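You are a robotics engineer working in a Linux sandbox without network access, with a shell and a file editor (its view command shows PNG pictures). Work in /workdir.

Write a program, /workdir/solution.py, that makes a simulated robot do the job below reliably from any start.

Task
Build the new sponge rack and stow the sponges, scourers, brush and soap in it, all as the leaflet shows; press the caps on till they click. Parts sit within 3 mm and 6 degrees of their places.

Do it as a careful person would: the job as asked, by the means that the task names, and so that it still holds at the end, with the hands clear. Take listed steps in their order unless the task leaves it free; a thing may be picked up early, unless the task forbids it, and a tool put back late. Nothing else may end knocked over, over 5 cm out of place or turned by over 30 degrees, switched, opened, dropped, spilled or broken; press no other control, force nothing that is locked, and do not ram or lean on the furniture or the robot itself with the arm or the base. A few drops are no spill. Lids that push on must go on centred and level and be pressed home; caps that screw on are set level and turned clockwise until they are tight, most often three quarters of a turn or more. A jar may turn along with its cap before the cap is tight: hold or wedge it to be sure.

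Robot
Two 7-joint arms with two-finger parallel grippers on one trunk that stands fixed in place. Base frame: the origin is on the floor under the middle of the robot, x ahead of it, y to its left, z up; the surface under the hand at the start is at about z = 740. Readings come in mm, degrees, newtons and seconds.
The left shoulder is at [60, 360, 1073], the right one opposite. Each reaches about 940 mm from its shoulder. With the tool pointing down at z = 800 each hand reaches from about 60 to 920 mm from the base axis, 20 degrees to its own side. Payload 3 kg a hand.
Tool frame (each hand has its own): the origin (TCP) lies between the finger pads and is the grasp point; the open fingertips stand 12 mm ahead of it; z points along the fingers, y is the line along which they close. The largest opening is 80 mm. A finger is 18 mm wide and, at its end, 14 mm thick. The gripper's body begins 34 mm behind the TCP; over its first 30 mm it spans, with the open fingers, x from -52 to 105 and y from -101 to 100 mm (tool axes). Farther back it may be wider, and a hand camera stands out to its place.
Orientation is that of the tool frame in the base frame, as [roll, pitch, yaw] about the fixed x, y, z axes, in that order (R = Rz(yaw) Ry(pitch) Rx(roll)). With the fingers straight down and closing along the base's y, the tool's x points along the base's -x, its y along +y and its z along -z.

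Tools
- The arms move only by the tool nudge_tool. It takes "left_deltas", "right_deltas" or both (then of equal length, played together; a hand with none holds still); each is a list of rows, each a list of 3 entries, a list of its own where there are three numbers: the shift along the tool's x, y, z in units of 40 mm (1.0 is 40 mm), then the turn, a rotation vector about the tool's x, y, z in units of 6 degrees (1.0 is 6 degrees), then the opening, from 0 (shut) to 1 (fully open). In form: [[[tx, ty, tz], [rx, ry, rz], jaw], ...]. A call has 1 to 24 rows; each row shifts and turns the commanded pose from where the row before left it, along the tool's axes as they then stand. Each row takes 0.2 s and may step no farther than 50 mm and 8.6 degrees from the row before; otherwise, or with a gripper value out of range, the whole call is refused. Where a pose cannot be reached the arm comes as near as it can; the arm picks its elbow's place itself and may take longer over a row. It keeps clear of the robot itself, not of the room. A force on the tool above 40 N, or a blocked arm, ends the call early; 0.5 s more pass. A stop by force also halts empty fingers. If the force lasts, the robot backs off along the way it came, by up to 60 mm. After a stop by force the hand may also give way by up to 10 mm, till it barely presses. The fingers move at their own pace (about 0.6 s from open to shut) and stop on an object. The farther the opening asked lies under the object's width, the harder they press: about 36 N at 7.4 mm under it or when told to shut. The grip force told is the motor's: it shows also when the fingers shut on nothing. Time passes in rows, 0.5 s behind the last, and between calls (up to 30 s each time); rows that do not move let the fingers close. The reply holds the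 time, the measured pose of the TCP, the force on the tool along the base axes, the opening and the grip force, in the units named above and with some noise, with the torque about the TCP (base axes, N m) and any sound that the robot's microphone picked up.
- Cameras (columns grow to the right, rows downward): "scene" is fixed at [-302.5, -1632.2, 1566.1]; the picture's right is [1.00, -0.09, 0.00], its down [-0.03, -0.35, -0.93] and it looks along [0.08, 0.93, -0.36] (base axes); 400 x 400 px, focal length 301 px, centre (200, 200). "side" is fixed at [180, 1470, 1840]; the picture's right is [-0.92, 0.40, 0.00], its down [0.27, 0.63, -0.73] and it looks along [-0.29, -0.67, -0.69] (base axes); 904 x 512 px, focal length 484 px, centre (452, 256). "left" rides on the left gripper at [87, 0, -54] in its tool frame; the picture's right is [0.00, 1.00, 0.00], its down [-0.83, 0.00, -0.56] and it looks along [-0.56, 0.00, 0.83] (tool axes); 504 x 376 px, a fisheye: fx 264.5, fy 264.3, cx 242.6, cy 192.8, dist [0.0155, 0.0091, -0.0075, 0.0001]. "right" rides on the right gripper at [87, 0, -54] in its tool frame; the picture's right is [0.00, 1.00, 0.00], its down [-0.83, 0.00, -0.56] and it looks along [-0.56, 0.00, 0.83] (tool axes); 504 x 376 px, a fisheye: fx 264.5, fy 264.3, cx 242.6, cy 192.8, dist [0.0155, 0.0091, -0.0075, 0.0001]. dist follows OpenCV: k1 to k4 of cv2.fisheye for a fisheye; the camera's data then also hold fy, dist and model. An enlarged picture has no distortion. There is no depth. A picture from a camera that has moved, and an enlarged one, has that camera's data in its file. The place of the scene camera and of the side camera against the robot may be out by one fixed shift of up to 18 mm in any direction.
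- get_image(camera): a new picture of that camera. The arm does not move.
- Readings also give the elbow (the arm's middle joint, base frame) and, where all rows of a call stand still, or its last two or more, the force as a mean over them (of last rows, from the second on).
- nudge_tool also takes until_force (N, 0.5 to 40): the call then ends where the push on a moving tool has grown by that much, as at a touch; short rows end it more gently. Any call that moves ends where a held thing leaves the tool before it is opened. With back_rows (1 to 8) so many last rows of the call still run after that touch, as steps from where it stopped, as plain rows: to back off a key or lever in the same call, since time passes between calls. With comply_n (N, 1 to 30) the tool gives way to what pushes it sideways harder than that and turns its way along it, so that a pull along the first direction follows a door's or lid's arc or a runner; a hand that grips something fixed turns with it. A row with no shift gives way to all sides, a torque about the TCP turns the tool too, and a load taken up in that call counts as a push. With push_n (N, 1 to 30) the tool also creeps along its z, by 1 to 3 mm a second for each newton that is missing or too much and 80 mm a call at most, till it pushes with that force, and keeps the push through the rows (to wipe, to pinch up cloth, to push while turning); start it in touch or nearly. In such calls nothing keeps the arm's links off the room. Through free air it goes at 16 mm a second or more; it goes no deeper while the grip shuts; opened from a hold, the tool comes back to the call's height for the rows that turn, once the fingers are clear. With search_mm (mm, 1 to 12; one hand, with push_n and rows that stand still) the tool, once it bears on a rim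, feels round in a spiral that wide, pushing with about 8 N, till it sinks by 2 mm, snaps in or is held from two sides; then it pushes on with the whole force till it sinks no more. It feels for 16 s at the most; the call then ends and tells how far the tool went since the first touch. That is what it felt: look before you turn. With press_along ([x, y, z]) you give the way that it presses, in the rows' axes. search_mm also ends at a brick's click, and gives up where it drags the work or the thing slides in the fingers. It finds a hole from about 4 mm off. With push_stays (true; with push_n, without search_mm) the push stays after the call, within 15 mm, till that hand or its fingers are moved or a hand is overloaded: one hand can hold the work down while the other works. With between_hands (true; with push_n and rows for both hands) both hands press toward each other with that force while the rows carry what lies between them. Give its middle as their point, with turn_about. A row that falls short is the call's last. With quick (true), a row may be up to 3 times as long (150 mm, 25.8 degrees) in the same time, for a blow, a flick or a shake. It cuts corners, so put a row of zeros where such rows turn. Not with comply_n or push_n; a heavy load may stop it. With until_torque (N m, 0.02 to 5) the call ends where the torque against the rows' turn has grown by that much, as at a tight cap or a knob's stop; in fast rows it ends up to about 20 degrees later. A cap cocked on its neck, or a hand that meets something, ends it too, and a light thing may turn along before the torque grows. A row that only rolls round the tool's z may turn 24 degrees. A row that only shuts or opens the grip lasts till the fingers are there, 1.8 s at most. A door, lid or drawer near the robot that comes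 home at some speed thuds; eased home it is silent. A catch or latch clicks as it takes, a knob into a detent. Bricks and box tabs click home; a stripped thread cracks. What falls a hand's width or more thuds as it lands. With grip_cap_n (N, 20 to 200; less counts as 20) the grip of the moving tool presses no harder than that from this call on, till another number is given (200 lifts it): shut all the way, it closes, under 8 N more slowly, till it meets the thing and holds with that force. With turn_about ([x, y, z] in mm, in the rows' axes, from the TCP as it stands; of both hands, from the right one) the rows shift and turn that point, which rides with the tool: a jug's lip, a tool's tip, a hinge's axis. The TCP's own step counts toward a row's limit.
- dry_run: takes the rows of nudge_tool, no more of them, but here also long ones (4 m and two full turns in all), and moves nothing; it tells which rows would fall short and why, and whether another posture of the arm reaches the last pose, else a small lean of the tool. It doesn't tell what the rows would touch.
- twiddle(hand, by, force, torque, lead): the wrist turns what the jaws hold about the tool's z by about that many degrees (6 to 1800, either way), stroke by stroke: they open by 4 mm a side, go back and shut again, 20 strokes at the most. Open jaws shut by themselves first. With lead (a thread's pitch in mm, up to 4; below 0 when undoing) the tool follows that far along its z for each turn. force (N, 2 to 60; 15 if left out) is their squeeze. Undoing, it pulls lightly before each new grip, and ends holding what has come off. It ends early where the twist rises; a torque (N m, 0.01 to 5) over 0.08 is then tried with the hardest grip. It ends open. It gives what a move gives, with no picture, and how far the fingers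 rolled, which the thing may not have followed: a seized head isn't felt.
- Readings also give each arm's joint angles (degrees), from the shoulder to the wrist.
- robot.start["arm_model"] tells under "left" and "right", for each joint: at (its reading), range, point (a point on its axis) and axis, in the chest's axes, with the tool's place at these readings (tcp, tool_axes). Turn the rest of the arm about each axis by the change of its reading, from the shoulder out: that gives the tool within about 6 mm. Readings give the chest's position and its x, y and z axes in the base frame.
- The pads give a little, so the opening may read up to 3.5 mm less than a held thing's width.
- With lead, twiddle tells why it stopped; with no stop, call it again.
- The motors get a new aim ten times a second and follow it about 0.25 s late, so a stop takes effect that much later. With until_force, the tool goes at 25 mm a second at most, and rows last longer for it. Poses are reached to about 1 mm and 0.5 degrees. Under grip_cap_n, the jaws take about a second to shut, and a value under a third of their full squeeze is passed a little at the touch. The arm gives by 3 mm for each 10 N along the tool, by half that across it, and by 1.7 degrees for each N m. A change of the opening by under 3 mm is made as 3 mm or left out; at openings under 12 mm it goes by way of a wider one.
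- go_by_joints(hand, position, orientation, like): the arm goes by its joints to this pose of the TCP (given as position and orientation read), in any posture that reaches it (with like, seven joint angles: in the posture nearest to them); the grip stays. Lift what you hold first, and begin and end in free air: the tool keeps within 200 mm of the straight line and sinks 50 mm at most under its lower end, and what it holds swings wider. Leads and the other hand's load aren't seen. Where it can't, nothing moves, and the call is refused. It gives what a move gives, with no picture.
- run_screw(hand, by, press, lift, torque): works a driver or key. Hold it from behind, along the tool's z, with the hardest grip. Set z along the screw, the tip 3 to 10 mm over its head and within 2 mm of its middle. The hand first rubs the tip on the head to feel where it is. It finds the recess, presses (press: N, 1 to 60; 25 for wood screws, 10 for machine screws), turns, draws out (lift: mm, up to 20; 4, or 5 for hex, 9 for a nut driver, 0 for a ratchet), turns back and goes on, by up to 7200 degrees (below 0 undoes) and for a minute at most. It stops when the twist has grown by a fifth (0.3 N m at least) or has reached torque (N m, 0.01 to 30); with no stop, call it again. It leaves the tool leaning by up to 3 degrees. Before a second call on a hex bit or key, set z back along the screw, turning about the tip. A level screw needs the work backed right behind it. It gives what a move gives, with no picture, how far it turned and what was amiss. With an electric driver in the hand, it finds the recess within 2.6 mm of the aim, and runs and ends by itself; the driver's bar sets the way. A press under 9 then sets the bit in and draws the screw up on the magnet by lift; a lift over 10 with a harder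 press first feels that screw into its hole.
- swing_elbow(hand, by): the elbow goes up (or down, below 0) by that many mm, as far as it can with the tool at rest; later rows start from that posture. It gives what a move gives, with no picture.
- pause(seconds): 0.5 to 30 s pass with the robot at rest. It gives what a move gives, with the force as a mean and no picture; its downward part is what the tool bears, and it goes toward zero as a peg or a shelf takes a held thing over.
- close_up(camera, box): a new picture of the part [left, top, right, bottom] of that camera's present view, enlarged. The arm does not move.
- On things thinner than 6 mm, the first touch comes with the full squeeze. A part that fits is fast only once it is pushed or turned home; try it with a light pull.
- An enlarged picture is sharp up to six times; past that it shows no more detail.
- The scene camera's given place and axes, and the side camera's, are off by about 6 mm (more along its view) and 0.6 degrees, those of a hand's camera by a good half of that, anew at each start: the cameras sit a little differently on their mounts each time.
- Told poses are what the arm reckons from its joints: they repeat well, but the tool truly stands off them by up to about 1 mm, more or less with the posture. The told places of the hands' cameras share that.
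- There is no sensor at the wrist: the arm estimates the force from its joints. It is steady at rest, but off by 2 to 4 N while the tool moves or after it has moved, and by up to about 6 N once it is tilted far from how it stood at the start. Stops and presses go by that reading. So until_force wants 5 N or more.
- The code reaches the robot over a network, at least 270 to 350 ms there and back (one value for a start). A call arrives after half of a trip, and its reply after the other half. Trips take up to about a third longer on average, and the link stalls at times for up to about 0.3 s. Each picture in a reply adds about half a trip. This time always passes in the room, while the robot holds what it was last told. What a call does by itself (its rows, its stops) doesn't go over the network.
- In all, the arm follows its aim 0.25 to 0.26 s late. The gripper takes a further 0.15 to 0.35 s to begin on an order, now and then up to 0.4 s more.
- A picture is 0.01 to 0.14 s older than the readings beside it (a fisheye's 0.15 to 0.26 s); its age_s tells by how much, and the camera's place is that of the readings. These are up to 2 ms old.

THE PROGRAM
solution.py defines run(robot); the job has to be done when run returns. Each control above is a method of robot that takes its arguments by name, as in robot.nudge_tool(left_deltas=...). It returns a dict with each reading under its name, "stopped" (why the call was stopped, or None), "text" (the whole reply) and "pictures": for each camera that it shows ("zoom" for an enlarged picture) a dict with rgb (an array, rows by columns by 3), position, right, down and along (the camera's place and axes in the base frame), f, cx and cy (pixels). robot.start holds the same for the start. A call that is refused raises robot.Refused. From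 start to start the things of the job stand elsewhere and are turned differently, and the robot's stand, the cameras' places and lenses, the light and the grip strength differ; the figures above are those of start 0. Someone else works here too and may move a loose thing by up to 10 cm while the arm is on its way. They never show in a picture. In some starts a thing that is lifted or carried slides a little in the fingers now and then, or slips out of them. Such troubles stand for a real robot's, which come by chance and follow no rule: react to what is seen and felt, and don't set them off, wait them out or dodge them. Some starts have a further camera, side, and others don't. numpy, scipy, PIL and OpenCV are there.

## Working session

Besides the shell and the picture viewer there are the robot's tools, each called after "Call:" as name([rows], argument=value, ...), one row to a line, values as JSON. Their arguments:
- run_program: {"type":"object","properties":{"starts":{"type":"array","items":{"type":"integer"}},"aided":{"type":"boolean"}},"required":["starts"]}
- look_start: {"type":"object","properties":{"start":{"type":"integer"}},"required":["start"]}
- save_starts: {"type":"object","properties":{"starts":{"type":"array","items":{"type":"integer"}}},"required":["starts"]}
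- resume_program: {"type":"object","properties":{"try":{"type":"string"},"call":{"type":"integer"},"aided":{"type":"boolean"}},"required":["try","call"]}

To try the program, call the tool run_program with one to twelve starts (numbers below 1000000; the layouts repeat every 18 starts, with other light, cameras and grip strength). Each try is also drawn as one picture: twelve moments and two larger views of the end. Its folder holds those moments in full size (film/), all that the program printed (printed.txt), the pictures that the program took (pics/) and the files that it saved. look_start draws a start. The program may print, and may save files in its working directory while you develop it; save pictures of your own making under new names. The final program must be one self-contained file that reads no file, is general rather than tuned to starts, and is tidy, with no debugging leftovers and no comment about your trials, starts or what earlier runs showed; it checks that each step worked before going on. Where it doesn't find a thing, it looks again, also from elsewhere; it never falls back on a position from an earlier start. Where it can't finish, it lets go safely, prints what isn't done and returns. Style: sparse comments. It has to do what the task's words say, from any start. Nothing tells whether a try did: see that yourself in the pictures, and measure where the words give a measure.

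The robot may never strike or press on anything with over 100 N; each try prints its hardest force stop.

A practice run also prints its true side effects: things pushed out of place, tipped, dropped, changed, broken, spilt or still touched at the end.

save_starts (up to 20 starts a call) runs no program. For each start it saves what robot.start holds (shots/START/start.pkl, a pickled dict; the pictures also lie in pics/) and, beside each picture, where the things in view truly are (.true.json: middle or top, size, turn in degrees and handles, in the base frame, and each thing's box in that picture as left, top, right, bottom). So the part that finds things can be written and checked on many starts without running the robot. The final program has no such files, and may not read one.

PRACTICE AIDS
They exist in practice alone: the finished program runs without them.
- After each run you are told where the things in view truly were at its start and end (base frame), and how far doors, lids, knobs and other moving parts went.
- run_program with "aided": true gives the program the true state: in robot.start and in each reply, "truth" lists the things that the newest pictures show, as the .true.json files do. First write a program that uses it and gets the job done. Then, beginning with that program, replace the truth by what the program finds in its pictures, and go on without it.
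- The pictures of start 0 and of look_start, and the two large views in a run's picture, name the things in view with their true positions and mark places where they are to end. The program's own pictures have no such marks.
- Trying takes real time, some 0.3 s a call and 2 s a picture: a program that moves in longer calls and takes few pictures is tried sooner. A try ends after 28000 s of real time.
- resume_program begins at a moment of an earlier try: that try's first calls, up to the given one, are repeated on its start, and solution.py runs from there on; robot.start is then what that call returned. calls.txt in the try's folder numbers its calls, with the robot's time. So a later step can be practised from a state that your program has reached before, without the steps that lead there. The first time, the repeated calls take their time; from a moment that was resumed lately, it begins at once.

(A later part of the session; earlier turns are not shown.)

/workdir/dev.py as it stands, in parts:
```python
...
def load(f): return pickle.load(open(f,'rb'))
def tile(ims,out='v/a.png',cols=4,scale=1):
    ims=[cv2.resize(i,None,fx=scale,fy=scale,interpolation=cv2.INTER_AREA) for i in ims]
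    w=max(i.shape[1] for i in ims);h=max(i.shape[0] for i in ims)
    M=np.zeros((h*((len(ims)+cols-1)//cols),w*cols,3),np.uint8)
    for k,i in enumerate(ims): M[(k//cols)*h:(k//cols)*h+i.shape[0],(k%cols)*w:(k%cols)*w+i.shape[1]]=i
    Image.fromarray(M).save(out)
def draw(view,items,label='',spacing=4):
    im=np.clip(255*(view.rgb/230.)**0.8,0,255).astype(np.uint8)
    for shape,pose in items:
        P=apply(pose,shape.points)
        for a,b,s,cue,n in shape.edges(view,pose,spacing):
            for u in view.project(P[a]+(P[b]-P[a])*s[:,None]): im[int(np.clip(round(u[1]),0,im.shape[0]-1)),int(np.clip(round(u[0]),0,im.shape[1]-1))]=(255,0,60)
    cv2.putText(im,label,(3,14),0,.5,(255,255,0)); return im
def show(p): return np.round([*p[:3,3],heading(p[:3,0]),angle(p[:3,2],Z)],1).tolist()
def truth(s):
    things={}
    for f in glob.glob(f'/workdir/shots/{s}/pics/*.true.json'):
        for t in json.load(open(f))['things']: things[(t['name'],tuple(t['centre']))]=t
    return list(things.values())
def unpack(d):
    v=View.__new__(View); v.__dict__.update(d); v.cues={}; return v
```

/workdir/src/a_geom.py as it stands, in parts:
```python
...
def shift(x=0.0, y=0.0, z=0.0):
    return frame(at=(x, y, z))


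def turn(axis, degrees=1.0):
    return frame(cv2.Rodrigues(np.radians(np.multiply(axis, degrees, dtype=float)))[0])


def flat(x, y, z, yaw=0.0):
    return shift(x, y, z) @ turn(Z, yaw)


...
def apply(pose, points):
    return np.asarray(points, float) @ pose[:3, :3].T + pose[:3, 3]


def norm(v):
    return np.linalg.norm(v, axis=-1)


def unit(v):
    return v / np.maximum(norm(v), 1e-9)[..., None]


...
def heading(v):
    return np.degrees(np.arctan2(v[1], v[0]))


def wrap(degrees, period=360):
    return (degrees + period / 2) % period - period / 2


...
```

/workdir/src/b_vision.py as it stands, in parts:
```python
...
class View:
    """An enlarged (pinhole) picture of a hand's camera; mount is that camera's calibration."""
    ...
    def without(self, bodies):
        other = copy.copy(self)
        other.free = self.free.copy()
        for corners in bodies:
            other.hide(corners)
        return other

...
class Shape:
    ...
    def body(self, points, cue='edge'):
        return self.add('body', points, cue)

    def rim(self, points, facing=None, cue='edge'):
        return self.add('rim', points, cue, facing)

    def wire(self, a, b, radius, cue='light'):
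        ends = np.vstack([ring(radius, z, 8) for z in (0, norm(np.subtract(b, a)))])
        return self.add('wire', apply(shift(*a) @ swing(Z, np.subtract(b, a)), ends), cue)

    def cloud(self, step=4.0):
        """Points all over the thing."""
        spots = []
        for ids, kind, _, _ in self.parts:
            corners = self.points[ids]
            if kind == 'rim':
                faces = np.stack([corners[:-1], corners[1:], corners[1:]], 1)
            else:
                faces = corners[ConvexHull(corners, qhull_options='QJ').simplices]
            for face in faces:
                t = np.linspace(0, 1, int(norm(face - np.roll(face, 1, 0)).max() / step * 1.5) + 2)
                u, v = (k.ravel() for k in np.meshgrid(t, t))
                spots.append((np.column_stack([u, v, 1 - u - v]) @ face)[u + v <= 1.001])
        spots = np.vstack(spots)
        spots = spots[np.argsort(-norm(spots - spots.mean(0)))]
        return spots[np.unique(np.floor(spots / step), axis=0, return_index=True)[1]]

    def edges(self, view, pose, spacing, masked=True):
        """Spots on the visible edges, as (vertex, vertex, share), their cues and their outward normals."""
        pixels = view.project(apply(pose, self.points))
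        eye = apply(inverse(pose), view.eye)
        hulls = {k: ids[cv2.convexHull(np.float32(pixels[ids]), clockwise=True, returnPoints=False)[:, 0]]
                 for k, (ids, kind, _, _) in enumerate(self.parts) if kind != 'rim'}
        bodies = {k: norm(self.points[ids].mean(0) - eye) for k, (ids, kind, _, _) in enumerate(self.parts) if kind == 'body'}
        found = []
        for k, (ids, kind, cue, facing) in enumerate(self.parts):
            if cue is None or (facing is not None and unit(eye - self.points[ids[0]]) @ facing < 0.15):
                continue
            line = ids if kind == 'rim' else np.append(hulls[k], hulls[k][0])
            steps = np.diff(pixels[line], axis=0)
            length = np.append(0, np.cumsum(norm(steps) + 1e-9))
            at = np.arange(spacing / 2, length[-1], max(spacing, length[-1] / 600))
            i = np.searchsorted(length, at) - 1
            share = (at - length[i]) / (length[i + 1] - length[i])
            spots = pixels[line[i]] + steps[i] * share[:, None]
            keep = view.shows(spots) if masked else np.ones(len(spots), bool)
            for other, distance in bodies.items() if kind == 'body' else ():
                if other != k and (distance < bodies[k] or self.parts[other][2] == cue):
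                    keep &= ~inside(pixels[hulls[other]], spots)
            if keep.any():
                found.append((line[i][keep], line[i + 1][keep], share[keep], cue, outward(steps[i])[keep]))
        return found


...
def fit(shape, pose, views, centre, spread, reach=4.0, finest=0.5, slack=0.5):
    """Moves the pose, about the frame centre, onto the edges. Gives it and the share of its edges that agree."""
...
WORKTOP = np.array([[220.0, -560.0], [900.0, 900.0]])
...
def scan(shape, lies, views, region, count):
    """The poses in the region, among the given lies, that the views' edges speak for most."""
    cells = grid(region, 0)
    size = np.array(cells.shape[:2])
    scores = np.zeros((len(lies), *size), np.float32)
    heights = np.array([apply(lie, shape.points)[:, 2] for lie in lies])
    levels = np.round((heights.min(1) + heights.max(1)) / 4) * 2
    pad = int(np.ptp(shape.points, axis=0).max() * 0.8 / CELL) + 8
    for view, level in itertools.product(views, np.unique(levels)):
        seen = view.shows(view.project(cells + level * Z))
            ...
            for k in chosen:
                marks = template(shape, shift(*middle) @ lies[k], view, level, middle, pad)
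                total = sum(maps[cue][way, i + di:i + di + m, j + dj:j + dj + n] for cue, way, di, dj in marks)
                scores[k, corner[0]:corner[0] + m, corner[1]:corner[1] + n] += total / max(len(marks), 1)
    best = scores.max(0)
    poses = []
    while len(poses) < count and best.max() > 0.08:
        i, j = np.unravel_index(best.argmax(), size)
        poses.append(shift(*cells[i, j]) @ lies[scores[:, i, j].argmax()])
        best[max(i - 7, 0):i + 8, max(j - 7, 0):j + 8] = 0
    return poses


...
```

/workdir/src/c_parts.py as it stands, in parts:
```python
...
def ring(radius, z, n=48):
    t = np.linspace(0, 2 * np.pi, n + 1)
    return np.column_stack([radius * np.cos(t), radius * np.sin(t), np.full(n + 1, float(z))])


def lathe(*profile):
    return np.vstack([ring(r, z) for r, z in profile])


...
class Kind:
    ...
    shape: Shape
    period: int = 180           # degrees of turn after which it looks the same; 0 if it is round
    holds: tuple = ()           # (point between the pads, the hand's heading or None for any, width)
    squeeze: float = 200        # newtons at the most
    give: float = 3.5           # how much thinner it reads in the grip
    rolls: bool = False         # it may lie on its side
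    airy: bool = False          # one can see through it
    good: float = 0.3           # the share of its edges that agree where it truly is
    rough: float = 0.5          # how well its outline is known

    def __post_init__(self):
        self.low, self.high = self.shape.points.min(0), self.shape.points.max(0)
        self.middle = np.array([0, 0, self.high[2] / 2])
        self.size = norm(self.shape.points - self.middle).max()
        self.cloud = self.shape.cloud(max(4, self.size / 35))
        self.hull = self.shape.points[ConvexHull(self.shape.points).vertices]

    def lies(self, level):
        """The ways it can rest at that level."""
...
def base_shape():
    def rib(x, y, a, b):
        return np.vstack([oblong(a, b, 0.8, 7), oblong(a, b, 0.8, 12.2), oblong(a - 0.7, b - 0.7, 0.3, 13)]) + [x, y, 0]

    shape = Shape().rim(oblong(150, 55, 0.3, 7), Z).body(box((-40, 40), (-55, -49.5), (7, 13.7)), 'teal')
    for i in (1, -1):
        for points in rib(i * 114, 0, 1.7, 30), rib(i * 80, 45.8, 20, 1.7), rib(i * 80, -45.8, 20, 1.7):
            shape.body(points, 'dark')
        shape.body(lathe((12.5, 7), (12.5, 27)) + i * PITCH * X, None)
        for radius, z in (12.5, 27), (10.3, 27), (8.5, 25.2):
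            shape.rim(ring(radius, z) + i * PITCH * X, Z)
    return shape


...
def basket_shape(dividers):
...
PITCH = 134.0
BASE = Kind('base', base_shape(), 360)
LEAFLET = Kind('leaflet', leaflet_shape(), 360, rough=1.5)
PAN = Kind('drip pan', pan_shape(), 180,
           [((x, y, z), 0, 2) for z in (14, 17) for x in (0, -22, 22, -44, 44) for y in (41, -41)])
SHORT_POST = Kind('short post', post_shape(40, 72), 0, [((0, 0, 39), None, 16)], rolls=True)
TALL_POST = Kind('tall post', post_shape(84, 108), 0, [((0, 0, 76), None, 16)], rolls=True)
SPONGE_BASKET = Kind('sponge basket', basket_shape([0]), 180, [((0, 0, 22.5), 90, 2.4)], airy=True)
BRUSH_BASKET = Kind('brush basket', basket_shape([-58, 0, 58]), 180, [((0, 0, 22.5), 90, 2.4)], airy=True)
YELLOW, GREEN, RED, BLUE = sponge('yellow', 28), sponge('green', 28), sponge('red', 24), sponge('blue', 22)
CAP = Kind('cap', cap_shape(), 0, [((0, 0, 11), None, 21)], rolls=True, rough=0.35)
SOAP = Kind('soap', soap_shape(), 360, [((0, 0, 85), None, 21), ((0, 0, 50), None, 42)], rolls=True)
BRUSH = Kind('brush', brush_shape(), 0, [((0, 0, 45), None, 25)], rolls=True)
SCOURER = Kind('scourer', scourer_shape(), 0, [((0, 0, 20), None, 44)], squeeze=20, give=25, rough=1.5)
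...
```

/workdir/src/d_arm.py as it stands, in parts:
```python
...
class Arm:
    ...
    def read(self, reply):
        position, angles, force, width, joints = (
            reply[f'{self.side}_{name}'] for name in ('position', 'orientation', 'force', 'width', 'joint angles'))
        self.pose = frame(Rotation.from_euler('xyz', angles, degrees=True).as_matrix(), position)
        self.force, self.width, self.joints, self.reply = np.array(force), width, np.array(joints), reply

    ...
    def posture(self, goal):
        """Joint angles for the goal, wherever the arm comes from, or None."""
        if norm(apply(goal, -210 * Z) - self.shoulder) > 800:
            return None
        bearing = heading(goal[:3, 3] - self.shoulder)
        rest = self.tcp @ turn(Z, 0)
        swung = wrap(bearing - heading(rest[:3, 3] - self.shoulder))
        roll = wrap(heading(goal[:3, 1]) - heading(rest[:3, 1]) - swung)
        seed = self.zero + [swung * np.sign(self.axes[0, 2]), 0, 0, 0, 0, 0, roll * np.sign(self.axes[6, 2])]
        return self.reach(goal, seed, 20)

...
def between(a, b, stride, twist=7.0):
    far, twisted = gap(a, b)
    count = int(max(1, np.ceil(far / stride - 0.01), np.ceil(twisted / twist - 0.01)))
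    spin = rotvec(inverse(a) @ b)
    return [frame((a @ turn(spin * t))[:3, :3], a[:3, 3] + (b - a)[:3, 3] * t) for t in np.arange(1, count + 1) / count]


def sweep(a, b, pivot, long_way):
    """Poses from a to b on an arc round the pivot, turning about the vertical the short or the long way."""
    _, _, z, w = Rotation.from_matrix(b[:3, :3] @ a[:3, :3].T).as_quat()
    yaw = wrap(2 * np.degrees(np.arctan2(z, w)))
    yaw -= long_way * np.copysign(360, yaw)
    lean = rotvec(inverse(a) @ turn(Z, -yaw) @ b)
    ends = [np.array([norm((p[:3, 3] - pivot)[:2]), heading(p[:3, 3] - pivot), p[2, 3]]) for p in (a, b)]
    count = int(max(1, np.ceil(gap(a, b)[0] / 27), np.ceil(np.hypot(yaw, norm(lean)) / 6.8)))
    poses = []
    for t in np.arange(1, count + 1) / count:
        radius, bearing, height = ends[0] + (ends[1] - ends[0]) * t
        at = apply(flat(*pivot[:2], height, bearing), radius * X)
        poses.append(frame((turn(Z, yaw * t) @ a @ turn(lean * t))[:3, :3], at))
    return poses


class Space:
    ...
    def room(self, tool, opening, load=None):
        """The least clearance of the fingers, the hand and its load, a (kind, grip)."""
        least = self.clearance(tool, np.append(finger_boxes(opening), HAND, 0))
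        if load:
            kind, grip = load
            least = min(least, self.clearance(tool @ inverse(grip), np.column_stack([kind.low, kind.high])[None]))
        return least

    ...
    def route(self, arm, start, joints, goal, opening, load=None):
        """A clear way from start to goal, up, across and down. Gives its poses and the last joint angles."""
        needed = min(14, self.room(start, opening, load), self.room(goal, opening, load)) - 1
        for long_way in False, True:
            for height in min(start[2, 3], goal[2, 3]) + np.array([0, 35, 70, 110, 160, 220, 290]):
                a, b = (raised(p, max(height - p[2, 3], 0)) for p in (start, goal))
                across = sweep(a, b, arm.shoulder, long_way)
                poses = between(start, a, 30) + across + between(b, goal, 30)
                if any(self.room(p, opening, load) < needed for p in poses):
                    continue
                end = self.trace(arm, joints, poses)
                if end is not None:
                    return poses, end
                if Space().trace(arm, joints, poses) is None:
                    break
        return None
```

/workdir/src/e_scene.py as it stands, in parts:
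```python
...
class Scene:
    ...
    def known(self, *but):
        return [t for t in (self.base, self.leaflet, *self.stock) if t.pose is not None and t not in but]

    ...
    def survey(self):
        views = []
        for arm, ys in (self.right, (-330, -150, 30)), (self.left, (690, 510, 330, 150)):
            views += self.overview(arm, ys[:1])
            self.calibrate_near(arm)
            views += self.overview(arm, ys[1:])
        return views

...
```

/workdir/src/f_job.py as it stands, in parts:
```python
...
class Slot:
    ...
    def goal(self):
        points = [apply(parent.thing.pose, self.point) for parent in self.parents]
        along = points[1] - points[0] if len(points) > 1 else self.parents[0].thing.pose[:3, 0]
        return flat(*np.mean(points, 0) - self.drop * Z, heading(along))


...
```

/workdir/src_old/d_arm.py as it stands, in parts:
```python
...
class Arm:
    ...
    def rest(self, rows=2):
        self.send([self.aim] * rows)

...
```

View /workdir/v/a.png

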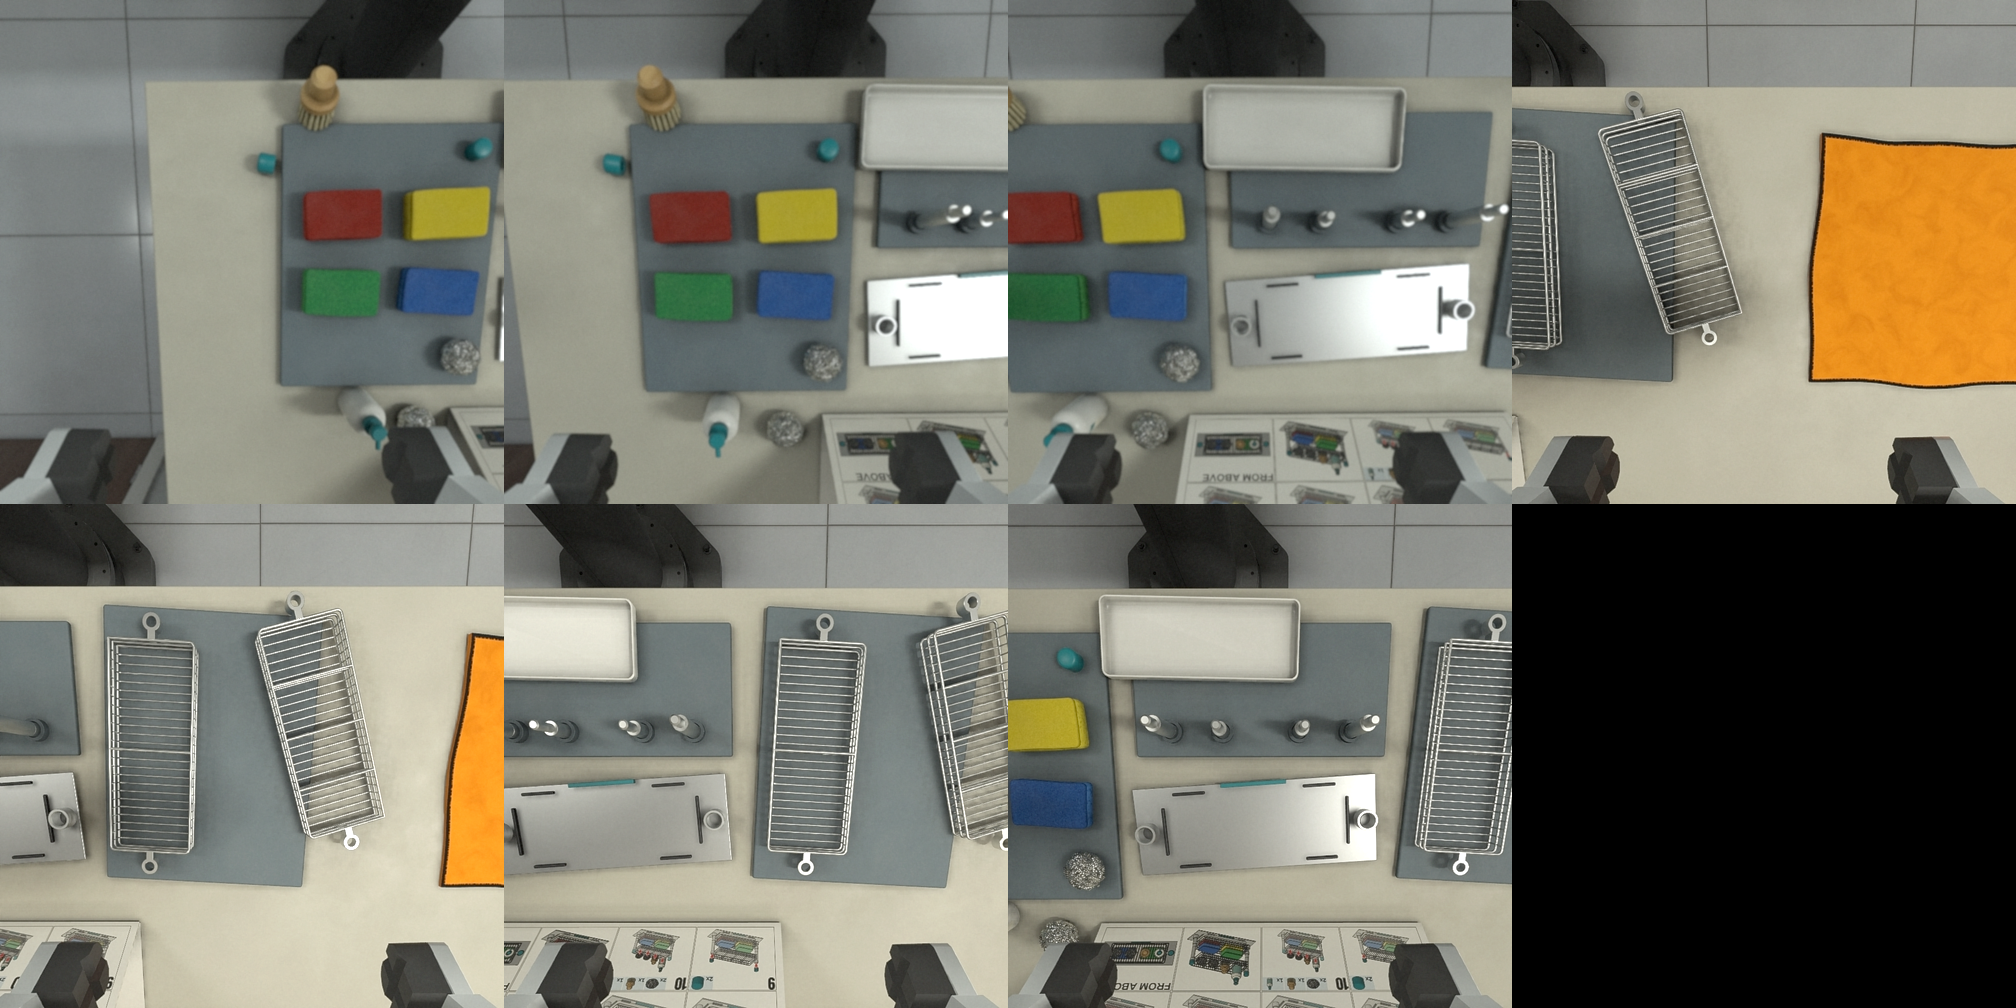

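```bash
cd /workdir && ls runs | tr '\n' ' ' && python - <<'E'
exec(open('dev.py').read())
import collections
R=collections.defaultdict(list)
for s in range(18):
    for t in truth(s): R[t['name']].append(t['centre']+[t['tilt']])
for k,v in R.items(): print(k,len(v),np.min(v,0),np.max(v,0))
E
cat > t7.py <<'E'
exec(open('dev.py').read())
def data(s):
    d=load(sorted(glob.glob(f'runs/*_start{s}/survey.pkl'))[-1])
    return [unpack(v) for v in d['views']],d
for s in map(int,sys.argv[1:]):
    V,d=data(s); T=truth(s%18)
    for kind in [BASE,BRUSH_BASKET,PAN,SOAP,YELLOW,GREEN,RED,BLUE,BRUSH,SCOURER,TALL_POST,SHORT_POST,CAP]:
        t=time.time()
        lies=[flat(0,0,740,y) for y in range(-111,-68,3)] if kind is BASE else kind.lies(747)
        P=scan(kind.shape,lies,V,WORKTOP,6); t1=time.time()-t; line=''
        for pose in P:
            c=shift(*apply(pose,kind.middle))
            p,sh=fit(kind.shape,pose,V,c,[8,8,5,5,5,8],8,1.2,1.0)
            c=apply(p,kind.middle); tt=min(T,key=lambda t:norm(c-t['centre']))
            line+=f" [{sh:.2f} {tt['name'][:9]} {norm(c-tt['centre']):.0f}]"
        print(s,kind.name,'%.0f+%.0fs'%(t1,time.time()-t-t1),line)
E
(python t7.py 0 > v/o1 & python t7.py 13 > v/o2; wait; cat v/o1 v/o2)
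```

```text
002_start0 003_start0 004_start0 005_start0 006_start0 006_start1 006_start10 006_start11 006_start2 006_start3 006_start4 006_start5 006_start6 006_start7 006_start8 006_start9 007_start0 008_start0 009_start0 009_start13 010_start0 010_start13 011_start0 011_start13 012_start0 rack base 18 [506.  90. 753.   0.] [630. 303. 753.   0.]
drip pan 18 [311.  67. 758.   0.] [433. 300. 758.   0.]
sponge basket 18 [429. 347. 765.   0.] [570. 553. 765.   0.]
brush basket 18 [421. 504. 764.   0.] [596. 718. 765.  10.]
short post 36 [389.  53. 786.   0.] [508. 345. 786.   0.]
tall post 36 [389.  -7. 804.   0.] [510. 405. 804.   0.]
yellow dish sponge 18 [ 315. -206.  764.    0.] [677.   9. 764.   0.]
green dish sponge 18 [ 484. -361.  761.    0.] [590. -70. 764.  10.]
red dish sponge 18 [ 347. -316.  759.    0.] [500. -70. 762.  15.]
blue dish sponge 18 [ 480. -351.  759.    0.] [669.  50. 761.  11.]
soap dispenser 18 [ 577. -295.  760.    0.] [775. 100. 801.  90.]
pot brush 18 [ 270. -306.  772.    0.] [650. -30. 778.  22.]
wire scourer 36 [ 577. -300.  757.    0.] [750.  17. 767.  46.]
0 base 25+1s  [0.72 rack base 2] [0.34 rack base 33] [0.39 rack base 16] [0.25 rack base 186] [0.38 rack base 190] [0.33 sponge ba 137]
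0 brush basket 39+2s  [0.75 sponge ba 1] [0.54 sponge ba 39] [0.74 brush bas 2] [0.57 sponge ba 20] [0.53 sponge ba 37] [0.59 sponge ba 59]
0 drip pan 7+0s  [0.54 drip pan 4] [0.59 sponge ba 12] [0.66 sponge ba 18] [0.40 short pos 29] [0.42 short pos 33] [0.54 sponge ba 45]
0 soap 14+0s  [0.43 soap disp 6] [0.30 yellow di 123] [0.18 yellow di 40] [0.30 yellow di 122] [0.31 pot brush 109] [0.25 yellow di 41]
0 yellow sponge 1+0s  [0.96 yellow di 2] [0.60 yellow di 11] [0.59 yellow di 9] [0.46 yellow di 26] [0.42 yellow di 29] [0.38 yellow di 22]
0 green sponge 0+0s  [0.94 green dis 1] [0.55 green dis 9] [0.58 green dis 12] [0.38 green dis 27] [0.36 green dis 23] [0.48 green dis 28]
0 red sponge 1+0s  [0.93 red dish  2] [0.53 red dish  11] [0.50 red dish  22] [0.39 red dish  26] [0.38 red dish  38] [0.38 red dish  22]
0 blue sponge 0+0s  [0.92 blue dish 3] [0.55 blue dish 10] [0.65 blue dish 10] [0.43 blue dish 27] [0.37 blue dish 23] [0.44 blue dish 28]
0 brush 4+0s  [0.56 pot brush 4] [0.32 yellow di 28] [0.30 yellow di 20] [0.35 yellow di 20] [0.29 yellow di 22] [0.29 yellow di 38]
0 scourer 0+0s  [0.41 wire scou 6] [0.43 rack base 210] [0.40 wire scou 8] [0.24 rack base 235] [0.32 rack base 165] [0.25 rack base 163]
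0 tall post 10+0s  [0.79 tall post 3] [0.52 rack base 140] [0.83 tall post 3] [0.36 sponge ba 169] [0.37 rack base 67] [0.50 rack base 207]
0 short post 8+0s  [0.76 short pos 4] [0.83 short pos 4] [0.67 tall post 22] [0.43 short pos 16] [0.57 tall post 22] [0.60 short pos 78]
0 cap 2+0s  [0.69 yellow di 81] [0.30 pot brush 89] [0.52 blue dish 35] [0.48 blue dish 37] [0.17 soap disp 47] [0.42 blue dish 34]
13 base 25+1s  [0.79 rack base 1] [0.47 rack base 20] [0.28 short pos 39] [0.28 rack base 69] [0.17 tall post 56] [0.38 rack base 37]
13 brush basket 39+2s  [0.73 sponge ba 3] [0.45 sponge ba 19] [0.58 sponge ba 28] [0.52 sponge ba 39] [0.68 brush bas 3] [0.53 sponge ba 46]
13 drip pan 7+0s  [0.49 sponge ba 13] [0.56 sponge ba 16] [0.53 drip pan 2] [0.45 sponge ba 45] [0.42 sponge ba 47] [0.46 sponge ba 35]
13 soap 11+0s  [0.31 yellow di 68] [0.32 tall post 75] [0.38 pot brush 73] [0.29 tall post 103] [0.64 soap disp 5] [0.46 pot brush 45]
13 yellow sponge 1+0s  [1.00 yellow di 1] [0.45 yellow di 24] [0.45 yellow di 23] [0.50 yellow di 19] [0.31 yellow di 24] [0.36 yellow di 24]
13 green sponge 1+0s  [0.98 green dis 1] [0.59 green dis 13] [0.51 green dis 14] [0.40 green dis 25] [0.44 green dis 27] [0.41 green dis 24]
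13 red sponge 1+0s  [1.00 red dish  0] [0.57 red dish  10] [0.45 red dish  23] [0.44 red dish  24] [0.45 red dish  23] [0.41 red dish  32]
13 blue sponge 1+0s  [0.93 blue dish 1] [0.56 blue dish 12] [0.49 blue dish 18] [0.38 blue dish 38] [0.41 blue dish 30] [0.38 blue dish 25]
13 brush 4+0s  [0.57 pot brush 4] [0.31 yellow di 22] [0.36 yellow di 19] [0.16 yellow di 37] [0.40 red dish  21] [0.37 pot brush 12]
13 scourer 0+0s  [0.47 wire scou 3] [0.48 wire scou 7] [0.35 pot brush 6] [0.31 rack base 175] [0.36 pot brush 15] [0.18 tall post 96]
13 tall post 10+0s  [0.48 rack base 60] [0.83 tall post 1] [0.46 rack base 70] [0.47 rack base 60] [0.75 tall post 1] [0.45 rack base 59]
13 short post 8+0s  [0.69 short pos 3] [0.43 rack base 56] [0.67 short pos 3] [0.53 tall post 91] [0.40 tall post 91] [0.62 short pos 81]
13 cap 2+0s  [0.54 tall post 99] [0.42 blue dish 37] [0.24 red dish  105] [0.20 soap disp 58] [0.26 blue dish 37] [0.34 blue dish 38]
```

```bash
cd /workdir && python - <<'E'
import re
def sub(f,a,b,n=1):
    s=open(f).read(); assert s.count(a)>=1,(f,a); open(f,'w').write(s.replace(a,b) if n==0 else s.replace(a,b,n))
# vision: scan gives scores; sketches
sub('src/b_vision.py','''    def cloud(self, step=4.0):''','''    def only(self, parts):
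        other = copy.copy(self)
        other.parts = self.parts[parts]
        return other

    def cloud(self, step=4.0):''')
sub('src/b_vision.py','''    """The poses in the region, among the given lies, that the views' edges speak for most."""''','''    """The poses in the region, among the given lies, that the views' edges speak for most, with their scores."""''')
sub('src/b_vision.py','''        poses.append(shift(*cells[i, j]) @ lies[scores[:, i, j].argmax()])
        best[max(i - 7, 0):i + 8, max(j - 7, 0):j + 8] = 0
    return poses''','''        found.append((shift(*cells[i, j]) @ lies[scores[:, i, j].argmax()], best[i, j]))
        best[max(i - 7, 0):i + 8, max(j - 7, 0):j + 8] = 0
    return found''')
sub('src/b_vision.py','''    poses = []
    while len(poses) < count''','''    found = []
    while len(found) < count''')
sub('src/c_parts.py','''    for i in (1, -1):
        for points in rib(i * 114, 0, 1.7, 30), rib(i * 80, 45.8, 20, 1.7), rib(i * 80, -45.8, 20, 1.7):
            shape.body(points, 'dark')
        shape.body''','''    shape.body(rib(114, 0, 1.7, 30), 'dark').body(rib(-114, 0, 1.7, 30), 'dark')
    for i in (1, -1):
        shape.body(rib(i * 80, 45.8, 20, 1.7), 'dark').body(rib(i * 80, -45.8, 20, 1.7), 'dark')
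        shape.body''')
sub('src/c_parts.py','''    for i in (1, -1):
        shape.body(lathe((9.5, 16), (9.5, 30)) + i * PITCH * X).rim(ring(5.5, 30) + i * PITCH * X, Z)
        for z in 1.6, 16.5, 28.5:
            shape.wire((-112, i * 46.1, z), (112, i * 46.1, z), 1.35).wire((i * 116, -42, z), (i * 116, 42, z), 1.35)
''','''    for i in (1, -1):
        shape.body(lathe((9.5, 16), (9.5, 30)) + i * PITCH * X).rim(ring(5.5, 30) + i * PITCH * X, Z)
    for z, i in itertools.product((28.5, 16.5, 1.6), (1, -1)):
        shape.wire((-112, i * 46.1, z), (112, i * 46.1, z), 1.35).wire((i * 116, -42, z), (i * 116, 42, z), 1.35)
''')
sub('src/c_parts.py','''    rough: float = 0.5          # how well its outline is known
''','''    rough: float = 0.5          # how well its outline is known
    main: int = None            # so many parts of its shape are enough to search with
''')
sub('src/c_parts.py','''        self.hull = self''','''        self.sketch = self.shape.only(slice(self.main))
        self.hull = self''')
sub('src/c_parts.py',"BASE = Kind('base', base_shape(), 360)","BASE = Kind('base', base_shape(), 360, main=4)")
sub('src/c_parts.py',"basket_shape([0]), 180, [((0, 0, 22.5), 90, 2.4)], airy=True)","basket_shape([0]), 180, [((0, 0, 22.5), 90, 2.4)], airy=True, main=8)")
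sub('src/c_parts.py',"basket_shape([-58, 0, 58]), 180, [((0, 0, 22.5), 90, 2.4)], airy=True)","basket_shape([0, -58, 58]), 180, [((0, 0, 22.5), 90, 2.4)], airy=True, main=8)")
sub('src/d_arm.py','''        rest = self.tcp @ turn(Z, 0)
        swung = wrap(bearing - heading(rest[:3, 3] - self.shoulder))
        roll = wrap(heading(goal[:3, 1]) - heading(rest[:3, 1]) - swung)''','''        swung = wrap(bearing - heading(self.tcp[:3, 3] - self.shoulder))
        roll = wrap(heading(goal[:3, 1]) - heading(self.tcp[:3, 1]) - swung)''')
sub('src/d_arm.py','''        needed = min(14, self.room(start, opening, load), self.room(goal, opening, load)) - 1
''','''        first, last = (min(14, self.room(pose, opening, load)) - 1 for pose in (start, goal))
''')
sub('src/d_arm.py','''                across = sweep(a, b, arm.shoulder, long_way)
                poses = between(start, a, 30) + across + between(b, goal, 30)
                if any(self.room(p, opening, load) < needed for p in poses):
                    continue
''','''                legs = between(start, a, 30), sweep(a, b, arm.shoulder, long_way), between(b, goal, 30)
                if any(self.room(p, opening, load) < needed for leg, needed in zip(legs, (first, 13, last)) for p in leg):
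                    continue
                poses = sum(legs, [])
''')
E
cat > t7.py <<'E'
exec(open('dev.py').read())
def data(s):
    f=sorted(glob.glob(f'runs/*_start{s}/survey.pkl'))
    if f: return [unpack(v) for v in load(f[-1])['views']]
    return [View(load(f'runs/006_start{s}/{n}.pkl'),shift(z=-7),450) for n in 'R1 R2 L1 L2'.split()]
for s in map(int,sys.argv[1:]):
    V=data(s); T=truth(s%18); known=[]; print('==',s)
    for kind in [BASE,LEAFLET,SPONGE_BASKET,SPONGE_BASKET,YELLOW,GREEN,RED,BLUE,PAN,BRUSH,SCOURER,SCOURER,SOAP,TALL_POST,TALL_POST,SHORT_POST,SHORT_POST,CAP,CAP]:
        t=time.time(); region=WORKTOP
        views=[v.without([apply(p,k.hull+3*unit(k.hull-k.middle)) for k,p in known]) for v in V]
        lies=kind.lies(747)
        if kind in (BASE,LEAFLET): lies=[flat(0,0,740,y) for y in np.arange(-120,-59,3)]
        if kind is LEAFLET: region=known[0][1][:2,3]+[[60,-100],[220,100]]
        P=scan(kind.sketch,lies,views,region,5); t1=time.time()-t; line=''; out=[]
        for pose,score in P:
            c=shift(*apply(pose,kind.middle))
            p,sh=fit(kind.shape,pose,views,c,[8,8,5,5,5,8] if kind not in(BASE,LEAFLET) else [8,8,1,0,0,3],8,1.2,1.0)
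            out.append((sh*score**.5,sh,score,p))
        if not out: print(kind.name,'none'); continue
        out.sort(key=lambda o:-o[0]); p=out[0][3]; known.append((kind,p))
        c=apply(p,kind.middle); tt=min(T,key=lambda t:norm(c-t['centre']))
        ok=kind.name.split()[-1][:4] in tt['name'] and norm(c-tt['centre'])<12
        o2=[o for o in out if norm(apply(o[3],kind.middle)-c)>10]
        if ok: print(f" {kind.name[:5]} {out[0][1]:.2f}/{out[0][2]:.1f}"+(f"({o2[0][0]/out[0][0]:.1f})" if o2 else '')+(f' {t1:.0f}s' if t1>4 else ''),end='')
        else: print(f"\n  {kind.name} {out[0][1]:.2f}/{out[0][2]:.1f} {show(p)} {t1:.0f}s",end='')
    print()
    tile([draw(v,[(k.shape,p) for k,p in known]) for v in V],f'v/s{s}.png')
E
(python t7.py 0 1 2 3 4 > v/o1 & python t7.py 13 5 6 7 8 > v/o2; wait; cat v/o1 v/o2)
```

```text
== 0
 base 0.73/1.5(0.3) 6s
  leaflet 0.46/0.1 [693.9, 149.8, 738.9, -90.2, 0.0] 4s spong 0.83/1.1(0.8) 19s spong 0.75/0.8(0.5) 18s yello 0.96/2.4(0.3) green 0.94/1.8(0.4) red s 0.93/1.8(0.4) blue  0.92/2.2(0.4) drip  0.54/1.3(0.7) 6s brush 0.56/1.2(0.4) scour 0.41/1.5(0.7) scour 0.43/1.0(0.9)
  soap 0.63/0.9 [455.9, -56.1, 766.5, -71.7, 89.2] 9s tall  0.83/1.1(1.0) 10s tall  0.79/1.1(0.6) 10s short 0.75/1.8(1.0) 7s short 0.83/1.3(0.8) 7s
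  cap 0.69/2.7 [376.8, -66.6, 747.0, -0.2, 0.9] 2s
  cap 0.30/1.1 [391.6, -319.2, 757.5, 88.3, 89.9] 2s
== 1
 base 0.72/0.5(0.5)leaflet none
 spong 0.75/0.4(0.9) 9s spong 0.68/0.4(0.2) 9s yello 0.74/1.1(0.3) green 0.88/1.3(0.3) red s 0.93/1.1(0.3) blue  0.78/1.2(0.3)
  drip pan 0.53/1.1 [407.8, -117.1, 744.1, 0.2, 1.4] 3s brush 0.52/1.1(0.6) scour 0.61/0.8(0.6)
  scourer 0.38/0.7 [286.9, -263.0, 747.5, 0.1, 0.2] 0s soap 0.63/0.9(0.7) 6s
  tall post 0.97/0.8 [468.8, -42.7, 750.6, -2.9, 88.7] 5s
  tall post 0.89/0.8 [573.2, 57.4, 753.7, 82.8, 90.4] 5s
  short post 0.66/0.7 [573.8, 15.5, 754.0, -83.8, 90.4] 4s
  short post 0.63/0.7 [510.6, -168.1, 754.9, -93.0, 90.1] 4s
  cap 0.36/1.8 [282.1, -110.7, 758.5, 179.8, 89.6] 1s
  cap 0.37/1.3 [330.9, -328.8, 746.5, -0.0, 0.5] 1s
== 2
 base 0.66/0.8(0.5)leaflet none
 spong 0.55/0.4(0.9) 9s spong 0.55/0.4(0.5) 9s yello 0.86/1.3(0.3) green 0.84/1.3(0.3) red s 0.93/1.3(0.3) blue  0.75/1.2(0.4)
  drip pan 0.50/1.0 [455.9, -72.8, 742.1, 0.5, 2.7] 3s brush 0.50/1.1(0.6) scour 0.49/1.0(0.9) scour 0.40/1.2(0.7) soap 0.67/0.8(0.5) 4s
  tall post 0.76/0.7 [517.7, -0.1, 751.8, -5.7, 89.2] 5s tall  0.64/0.9(0.8) 5s
  short post 0.56/0.7 [559.0, -22.6, 756.5, 178.2, 91.0] 4s
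  short post 0.44/0.9 [343.3, 41.3, 753.8, -0.2, 88.2] 4s
  cap 0.33/1.2 [395.1, -326.6, 757.9, -28.5, 90.0] 1s
  cap 0.10/0.1 [717.8, 205.1, 757.3, -29.8, 89.9] 1s
== 3
 base 0.69/0.6(0.4)leaflet none
 spong 0.57/0.4(0.8) 9s spong 0.46/0.4(0.7) 9s yello 0.73/1.4(0.3) green 0.87/1.2(0.4) red s 0.77/1.2(0.3) blue  0.70/1.1(0.4)
  drip pan 0.58/0.7 [588.3, 213.0, 744.4, 87.9, 2.3] 3s brush 0.47/1.2(0.6) scour 0.49/1.0(0.8) scour 0.41/0.8(0.7) soap 0.69/0.9(0.6) 6s tall  0.68/0.9(0.7) 5s
  tall post 0.59/0.6 [437.4, 90.8, 750.0, 163.0, 89.8] 5s
  short post 0.71/0.8 [419.4, 94.8, 754.5, -5.6, 91.6] 4s
  short post 0.61/0.7 [336.8, 361.1, 755.1, 3.8, 89.4] 4s
  cap 0.37/1.4 [464.8, -134.3, 746.3, -0.0, 1.1] 1s
  cap 0.36/1.4 [382.4, 20.1, 758.2, -108.9, 90.2] 1s
== 4
 base 0.49/0.5(0.6)leaflet none
 spong 0.60/0.4(0.7) 9s spong 0.42/0.4(0.3) 9s yello 0.69/1.2(0.4) green 1.00/1.3(0.3) red s 0.96/1.3(0.3) blue  0.60/0.9(0.4)
  drip pan 0.41/0.8 [577.9, -43.9, 746.6, -0.2, 1.1] 3s brush 0.77/1.1(0.4) scour 0.50/1.0(0.9) scour 0.49/0.9(0.6) soap 0.72/1.1(0.3) 7s
  tall post 0.73/0.7 [473.4, -195.1, 754.0, 46.8, 90.0] 5s
  tall post 0.93/0.5 [508.5, 295.6, 758.7, -178.5, 92.6] 5s
  short post 0.61/0.6 [655.9, -406.8, 754.6, 106.0, 89.8] 4s
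  short post 0.62/0.6 [619.7, 4.5, 755.1, -82.8, 90.2] 4s
  cap 0.28/0.9 [332.5, -94.1, 758.1, 131.1, 90.0] 1s
  cap 0.20/1.0 [376.2, -360.9, 757.6, -92.2, 90.5] 1s
== 13
 base 0.76/1.4(0.3) 7sleaflet none
 spong 0.77/1.7(0.7) 18s spong 0.67/1.2(0.6) 18s yello 1.00/2.0(0.3) green 0.98/1.6(0.4) red s 1.00/1.6(0.3) blue  0.93/1.8(0.4)
  drip pan 0.79/1.1 [612.2, 70.8, 746.2, 91.2, 1.5] 6s brush 0.57/1.4(0.5)
  scourer 0.59/1.0 [386.1, -201.0, 744.8, 0.1, 0.2] 0s scour 0.47/1.5(0.9)
  soap 0.33/0.5 [519.7, -183.8, 767.8, -32.9, 90.3] 8s tall  0.83/1.1(0.9) 10s tall  0.75/1.1(0.8) 10s short 0.69/1.4(1.0) 8s short 0.66/1.3(0.8) 8s
  cap 0.54/2.7 [463.5, -69.9, 756.1, -151.4, 89.8] 2s
  cap 0.24/0.5 [424.7, -382.0, 757.2, -39.1, 90.0] 2s
== 5
 base 0.67/0.7(0.4)leaflet none
 spong 0.83/0.4(0.6) 9s spong 0.50/0.4(0.3) 9s yello 0.73/1.2(0.2) green 1.00/1.2(0.3) red s 0.87/1.3(0.3) blue  0.74/1.2(0.3)
  drip pan 0.41/0.9 [527.7, -72.9, 744.6, 0.2, 0.9] 3s brush 0.92/1.1(0.2) scour 0.50/0.7(0.6)
  scourer 0.38/0.4 [632.2, -249.6, 746.6, 0.1, 0.0] 0s
  soap 0.64/0.5 [455.9, -261.5, 765.6, -89.3, 89.0] 6s
  tall post 0.81/0.7 [609.7, 1.1, 751.2, -178.7, 88.9] 5s tall  0.73/0.9(0.7) 5s short 0.61/0.7(0.9)
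  short post 0.51/0.8 [410.2, 39.2, 755.5, 176.2, 88.3] 4s
  cap 0.41/1.2 [379.0, -38.9, 758.6, 61.8, 89.5] 1s
  cap 0.37/1.2 [362.1, -271.9, 757.4, -154.4, 90.3] 1s
== 6
 base 0.71/0.7(0.5)leaflet none
 spong 0.69/0.5(1.0) 9s spong 0.69/0.4(0.7) 9s yello 0.77/1.1(0.3) green 0.94/1.2(0.3) red s 0.90/1.2(0.3) blue  0.74/1.0(0.2)
  drip pan 0.50/1.0 [508.7, -118.0, 744.7, -0.2, 4.9] 3s brush 0.58/1.0(0.5) scour 0.48/0.9(0.9)
  scourer 0.50/0.7 [285.2, -300.5, 747.4, -0.1, 0.2] 0s soap 0.62/0.4(0.6) 5s
  tall post 0.88/0.7 [577.9, -39.0, 754.4, 95.6, 89.8] 5s
  tall post 0.76/0.6 [579.4, -0.3, 754.1, -130.8, 90.0] 5s short 0.60/0.7(0.9)
  short post 0.54/0.7 [298.6, -38.2, 755.5, 1.1, 88.3] 4s
  cap 0.41/1.5 [320.9, -104.8, 757.0, 154.7, 90.6] 1s
  cap 0.27/1.4 [332.8, -198.3, 747.0, -0.0, 0.3] 1s
== 7
 base 0.79/0.8(0.4)leaflet none
 spong 0.71/0.5(0.9) 9s spong 0.74/0.4(0.2) 9s yello 0.93/1.4(0.3) green 0.77/1.2(0.3) red s 0.87/1.2(0.4) blue  0.90/1.2(0.3)
  drip pan 0.54/0.7 [518.1, 80.8, 743.6, 90.0, 3.5] 3s brush 0.60/1.0(0.3) scour 0.49/0.9(0.8) scour 0.38/0.9(0.9)
  soap 0.63/0.5 [626.3, 9.9, 772.9, 4.3, 92.1] 6s tall  0.68/0.9(0.9) 5s
  tall post 0.71/0.8 [478.6, -20.2, 755.4, 0.5, 91.4] 5s
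  short post 0.61/1.2 [405.6, -23.2, 753.9, 174.0, 89.2] 4s short 0.68/0.8(0.8) 4s
  cap 0.61/1.7 [507.4, -63.9, 751.6, 0.1, 1.1] 1s
  cap 0.45/1.7 [343.1, -89.2, 759.3, 150.4, 90.7] 1s
== 8
 base 0.56/0.7(0.3)leaflet none
 spong 0.66/0.5(0.6) 9s spong 0.76/0.4(0.2) 9s yello 0.73/1.0(0.3) green 0.99/1.3(0.3) red s 0.79/1.0(0.3) blue  0.73/1.2(0.4)
  drip pan 0.45/0.9 [410.5, -22.8, 743.3, 0.1, 3.0] 3s brush 0.80/1.0(0.2) scour 0.56/1.0(0.7) scour 0.38/1.0(0.8) soap 0.58/0.7(0.8) 6s tall  0.75/0.8(1.0) 5s
  tall post 0.82/0.7 [466.1, 53.8, 752.7, -2.0, 89.6] 5s
  short post 0.52/0.8 [365.0, 89.9, 754.0, 176.9, 88.0] 4s short 0.43/0.7(1.0)
  cap 0.40/1.4 [309.6, -80.7, 746.8, 0.1, 0.7] 1s
  cap 0.41/1.2 [433.4, 45.7, 757.1, -14.2, 89.9] 1s
```

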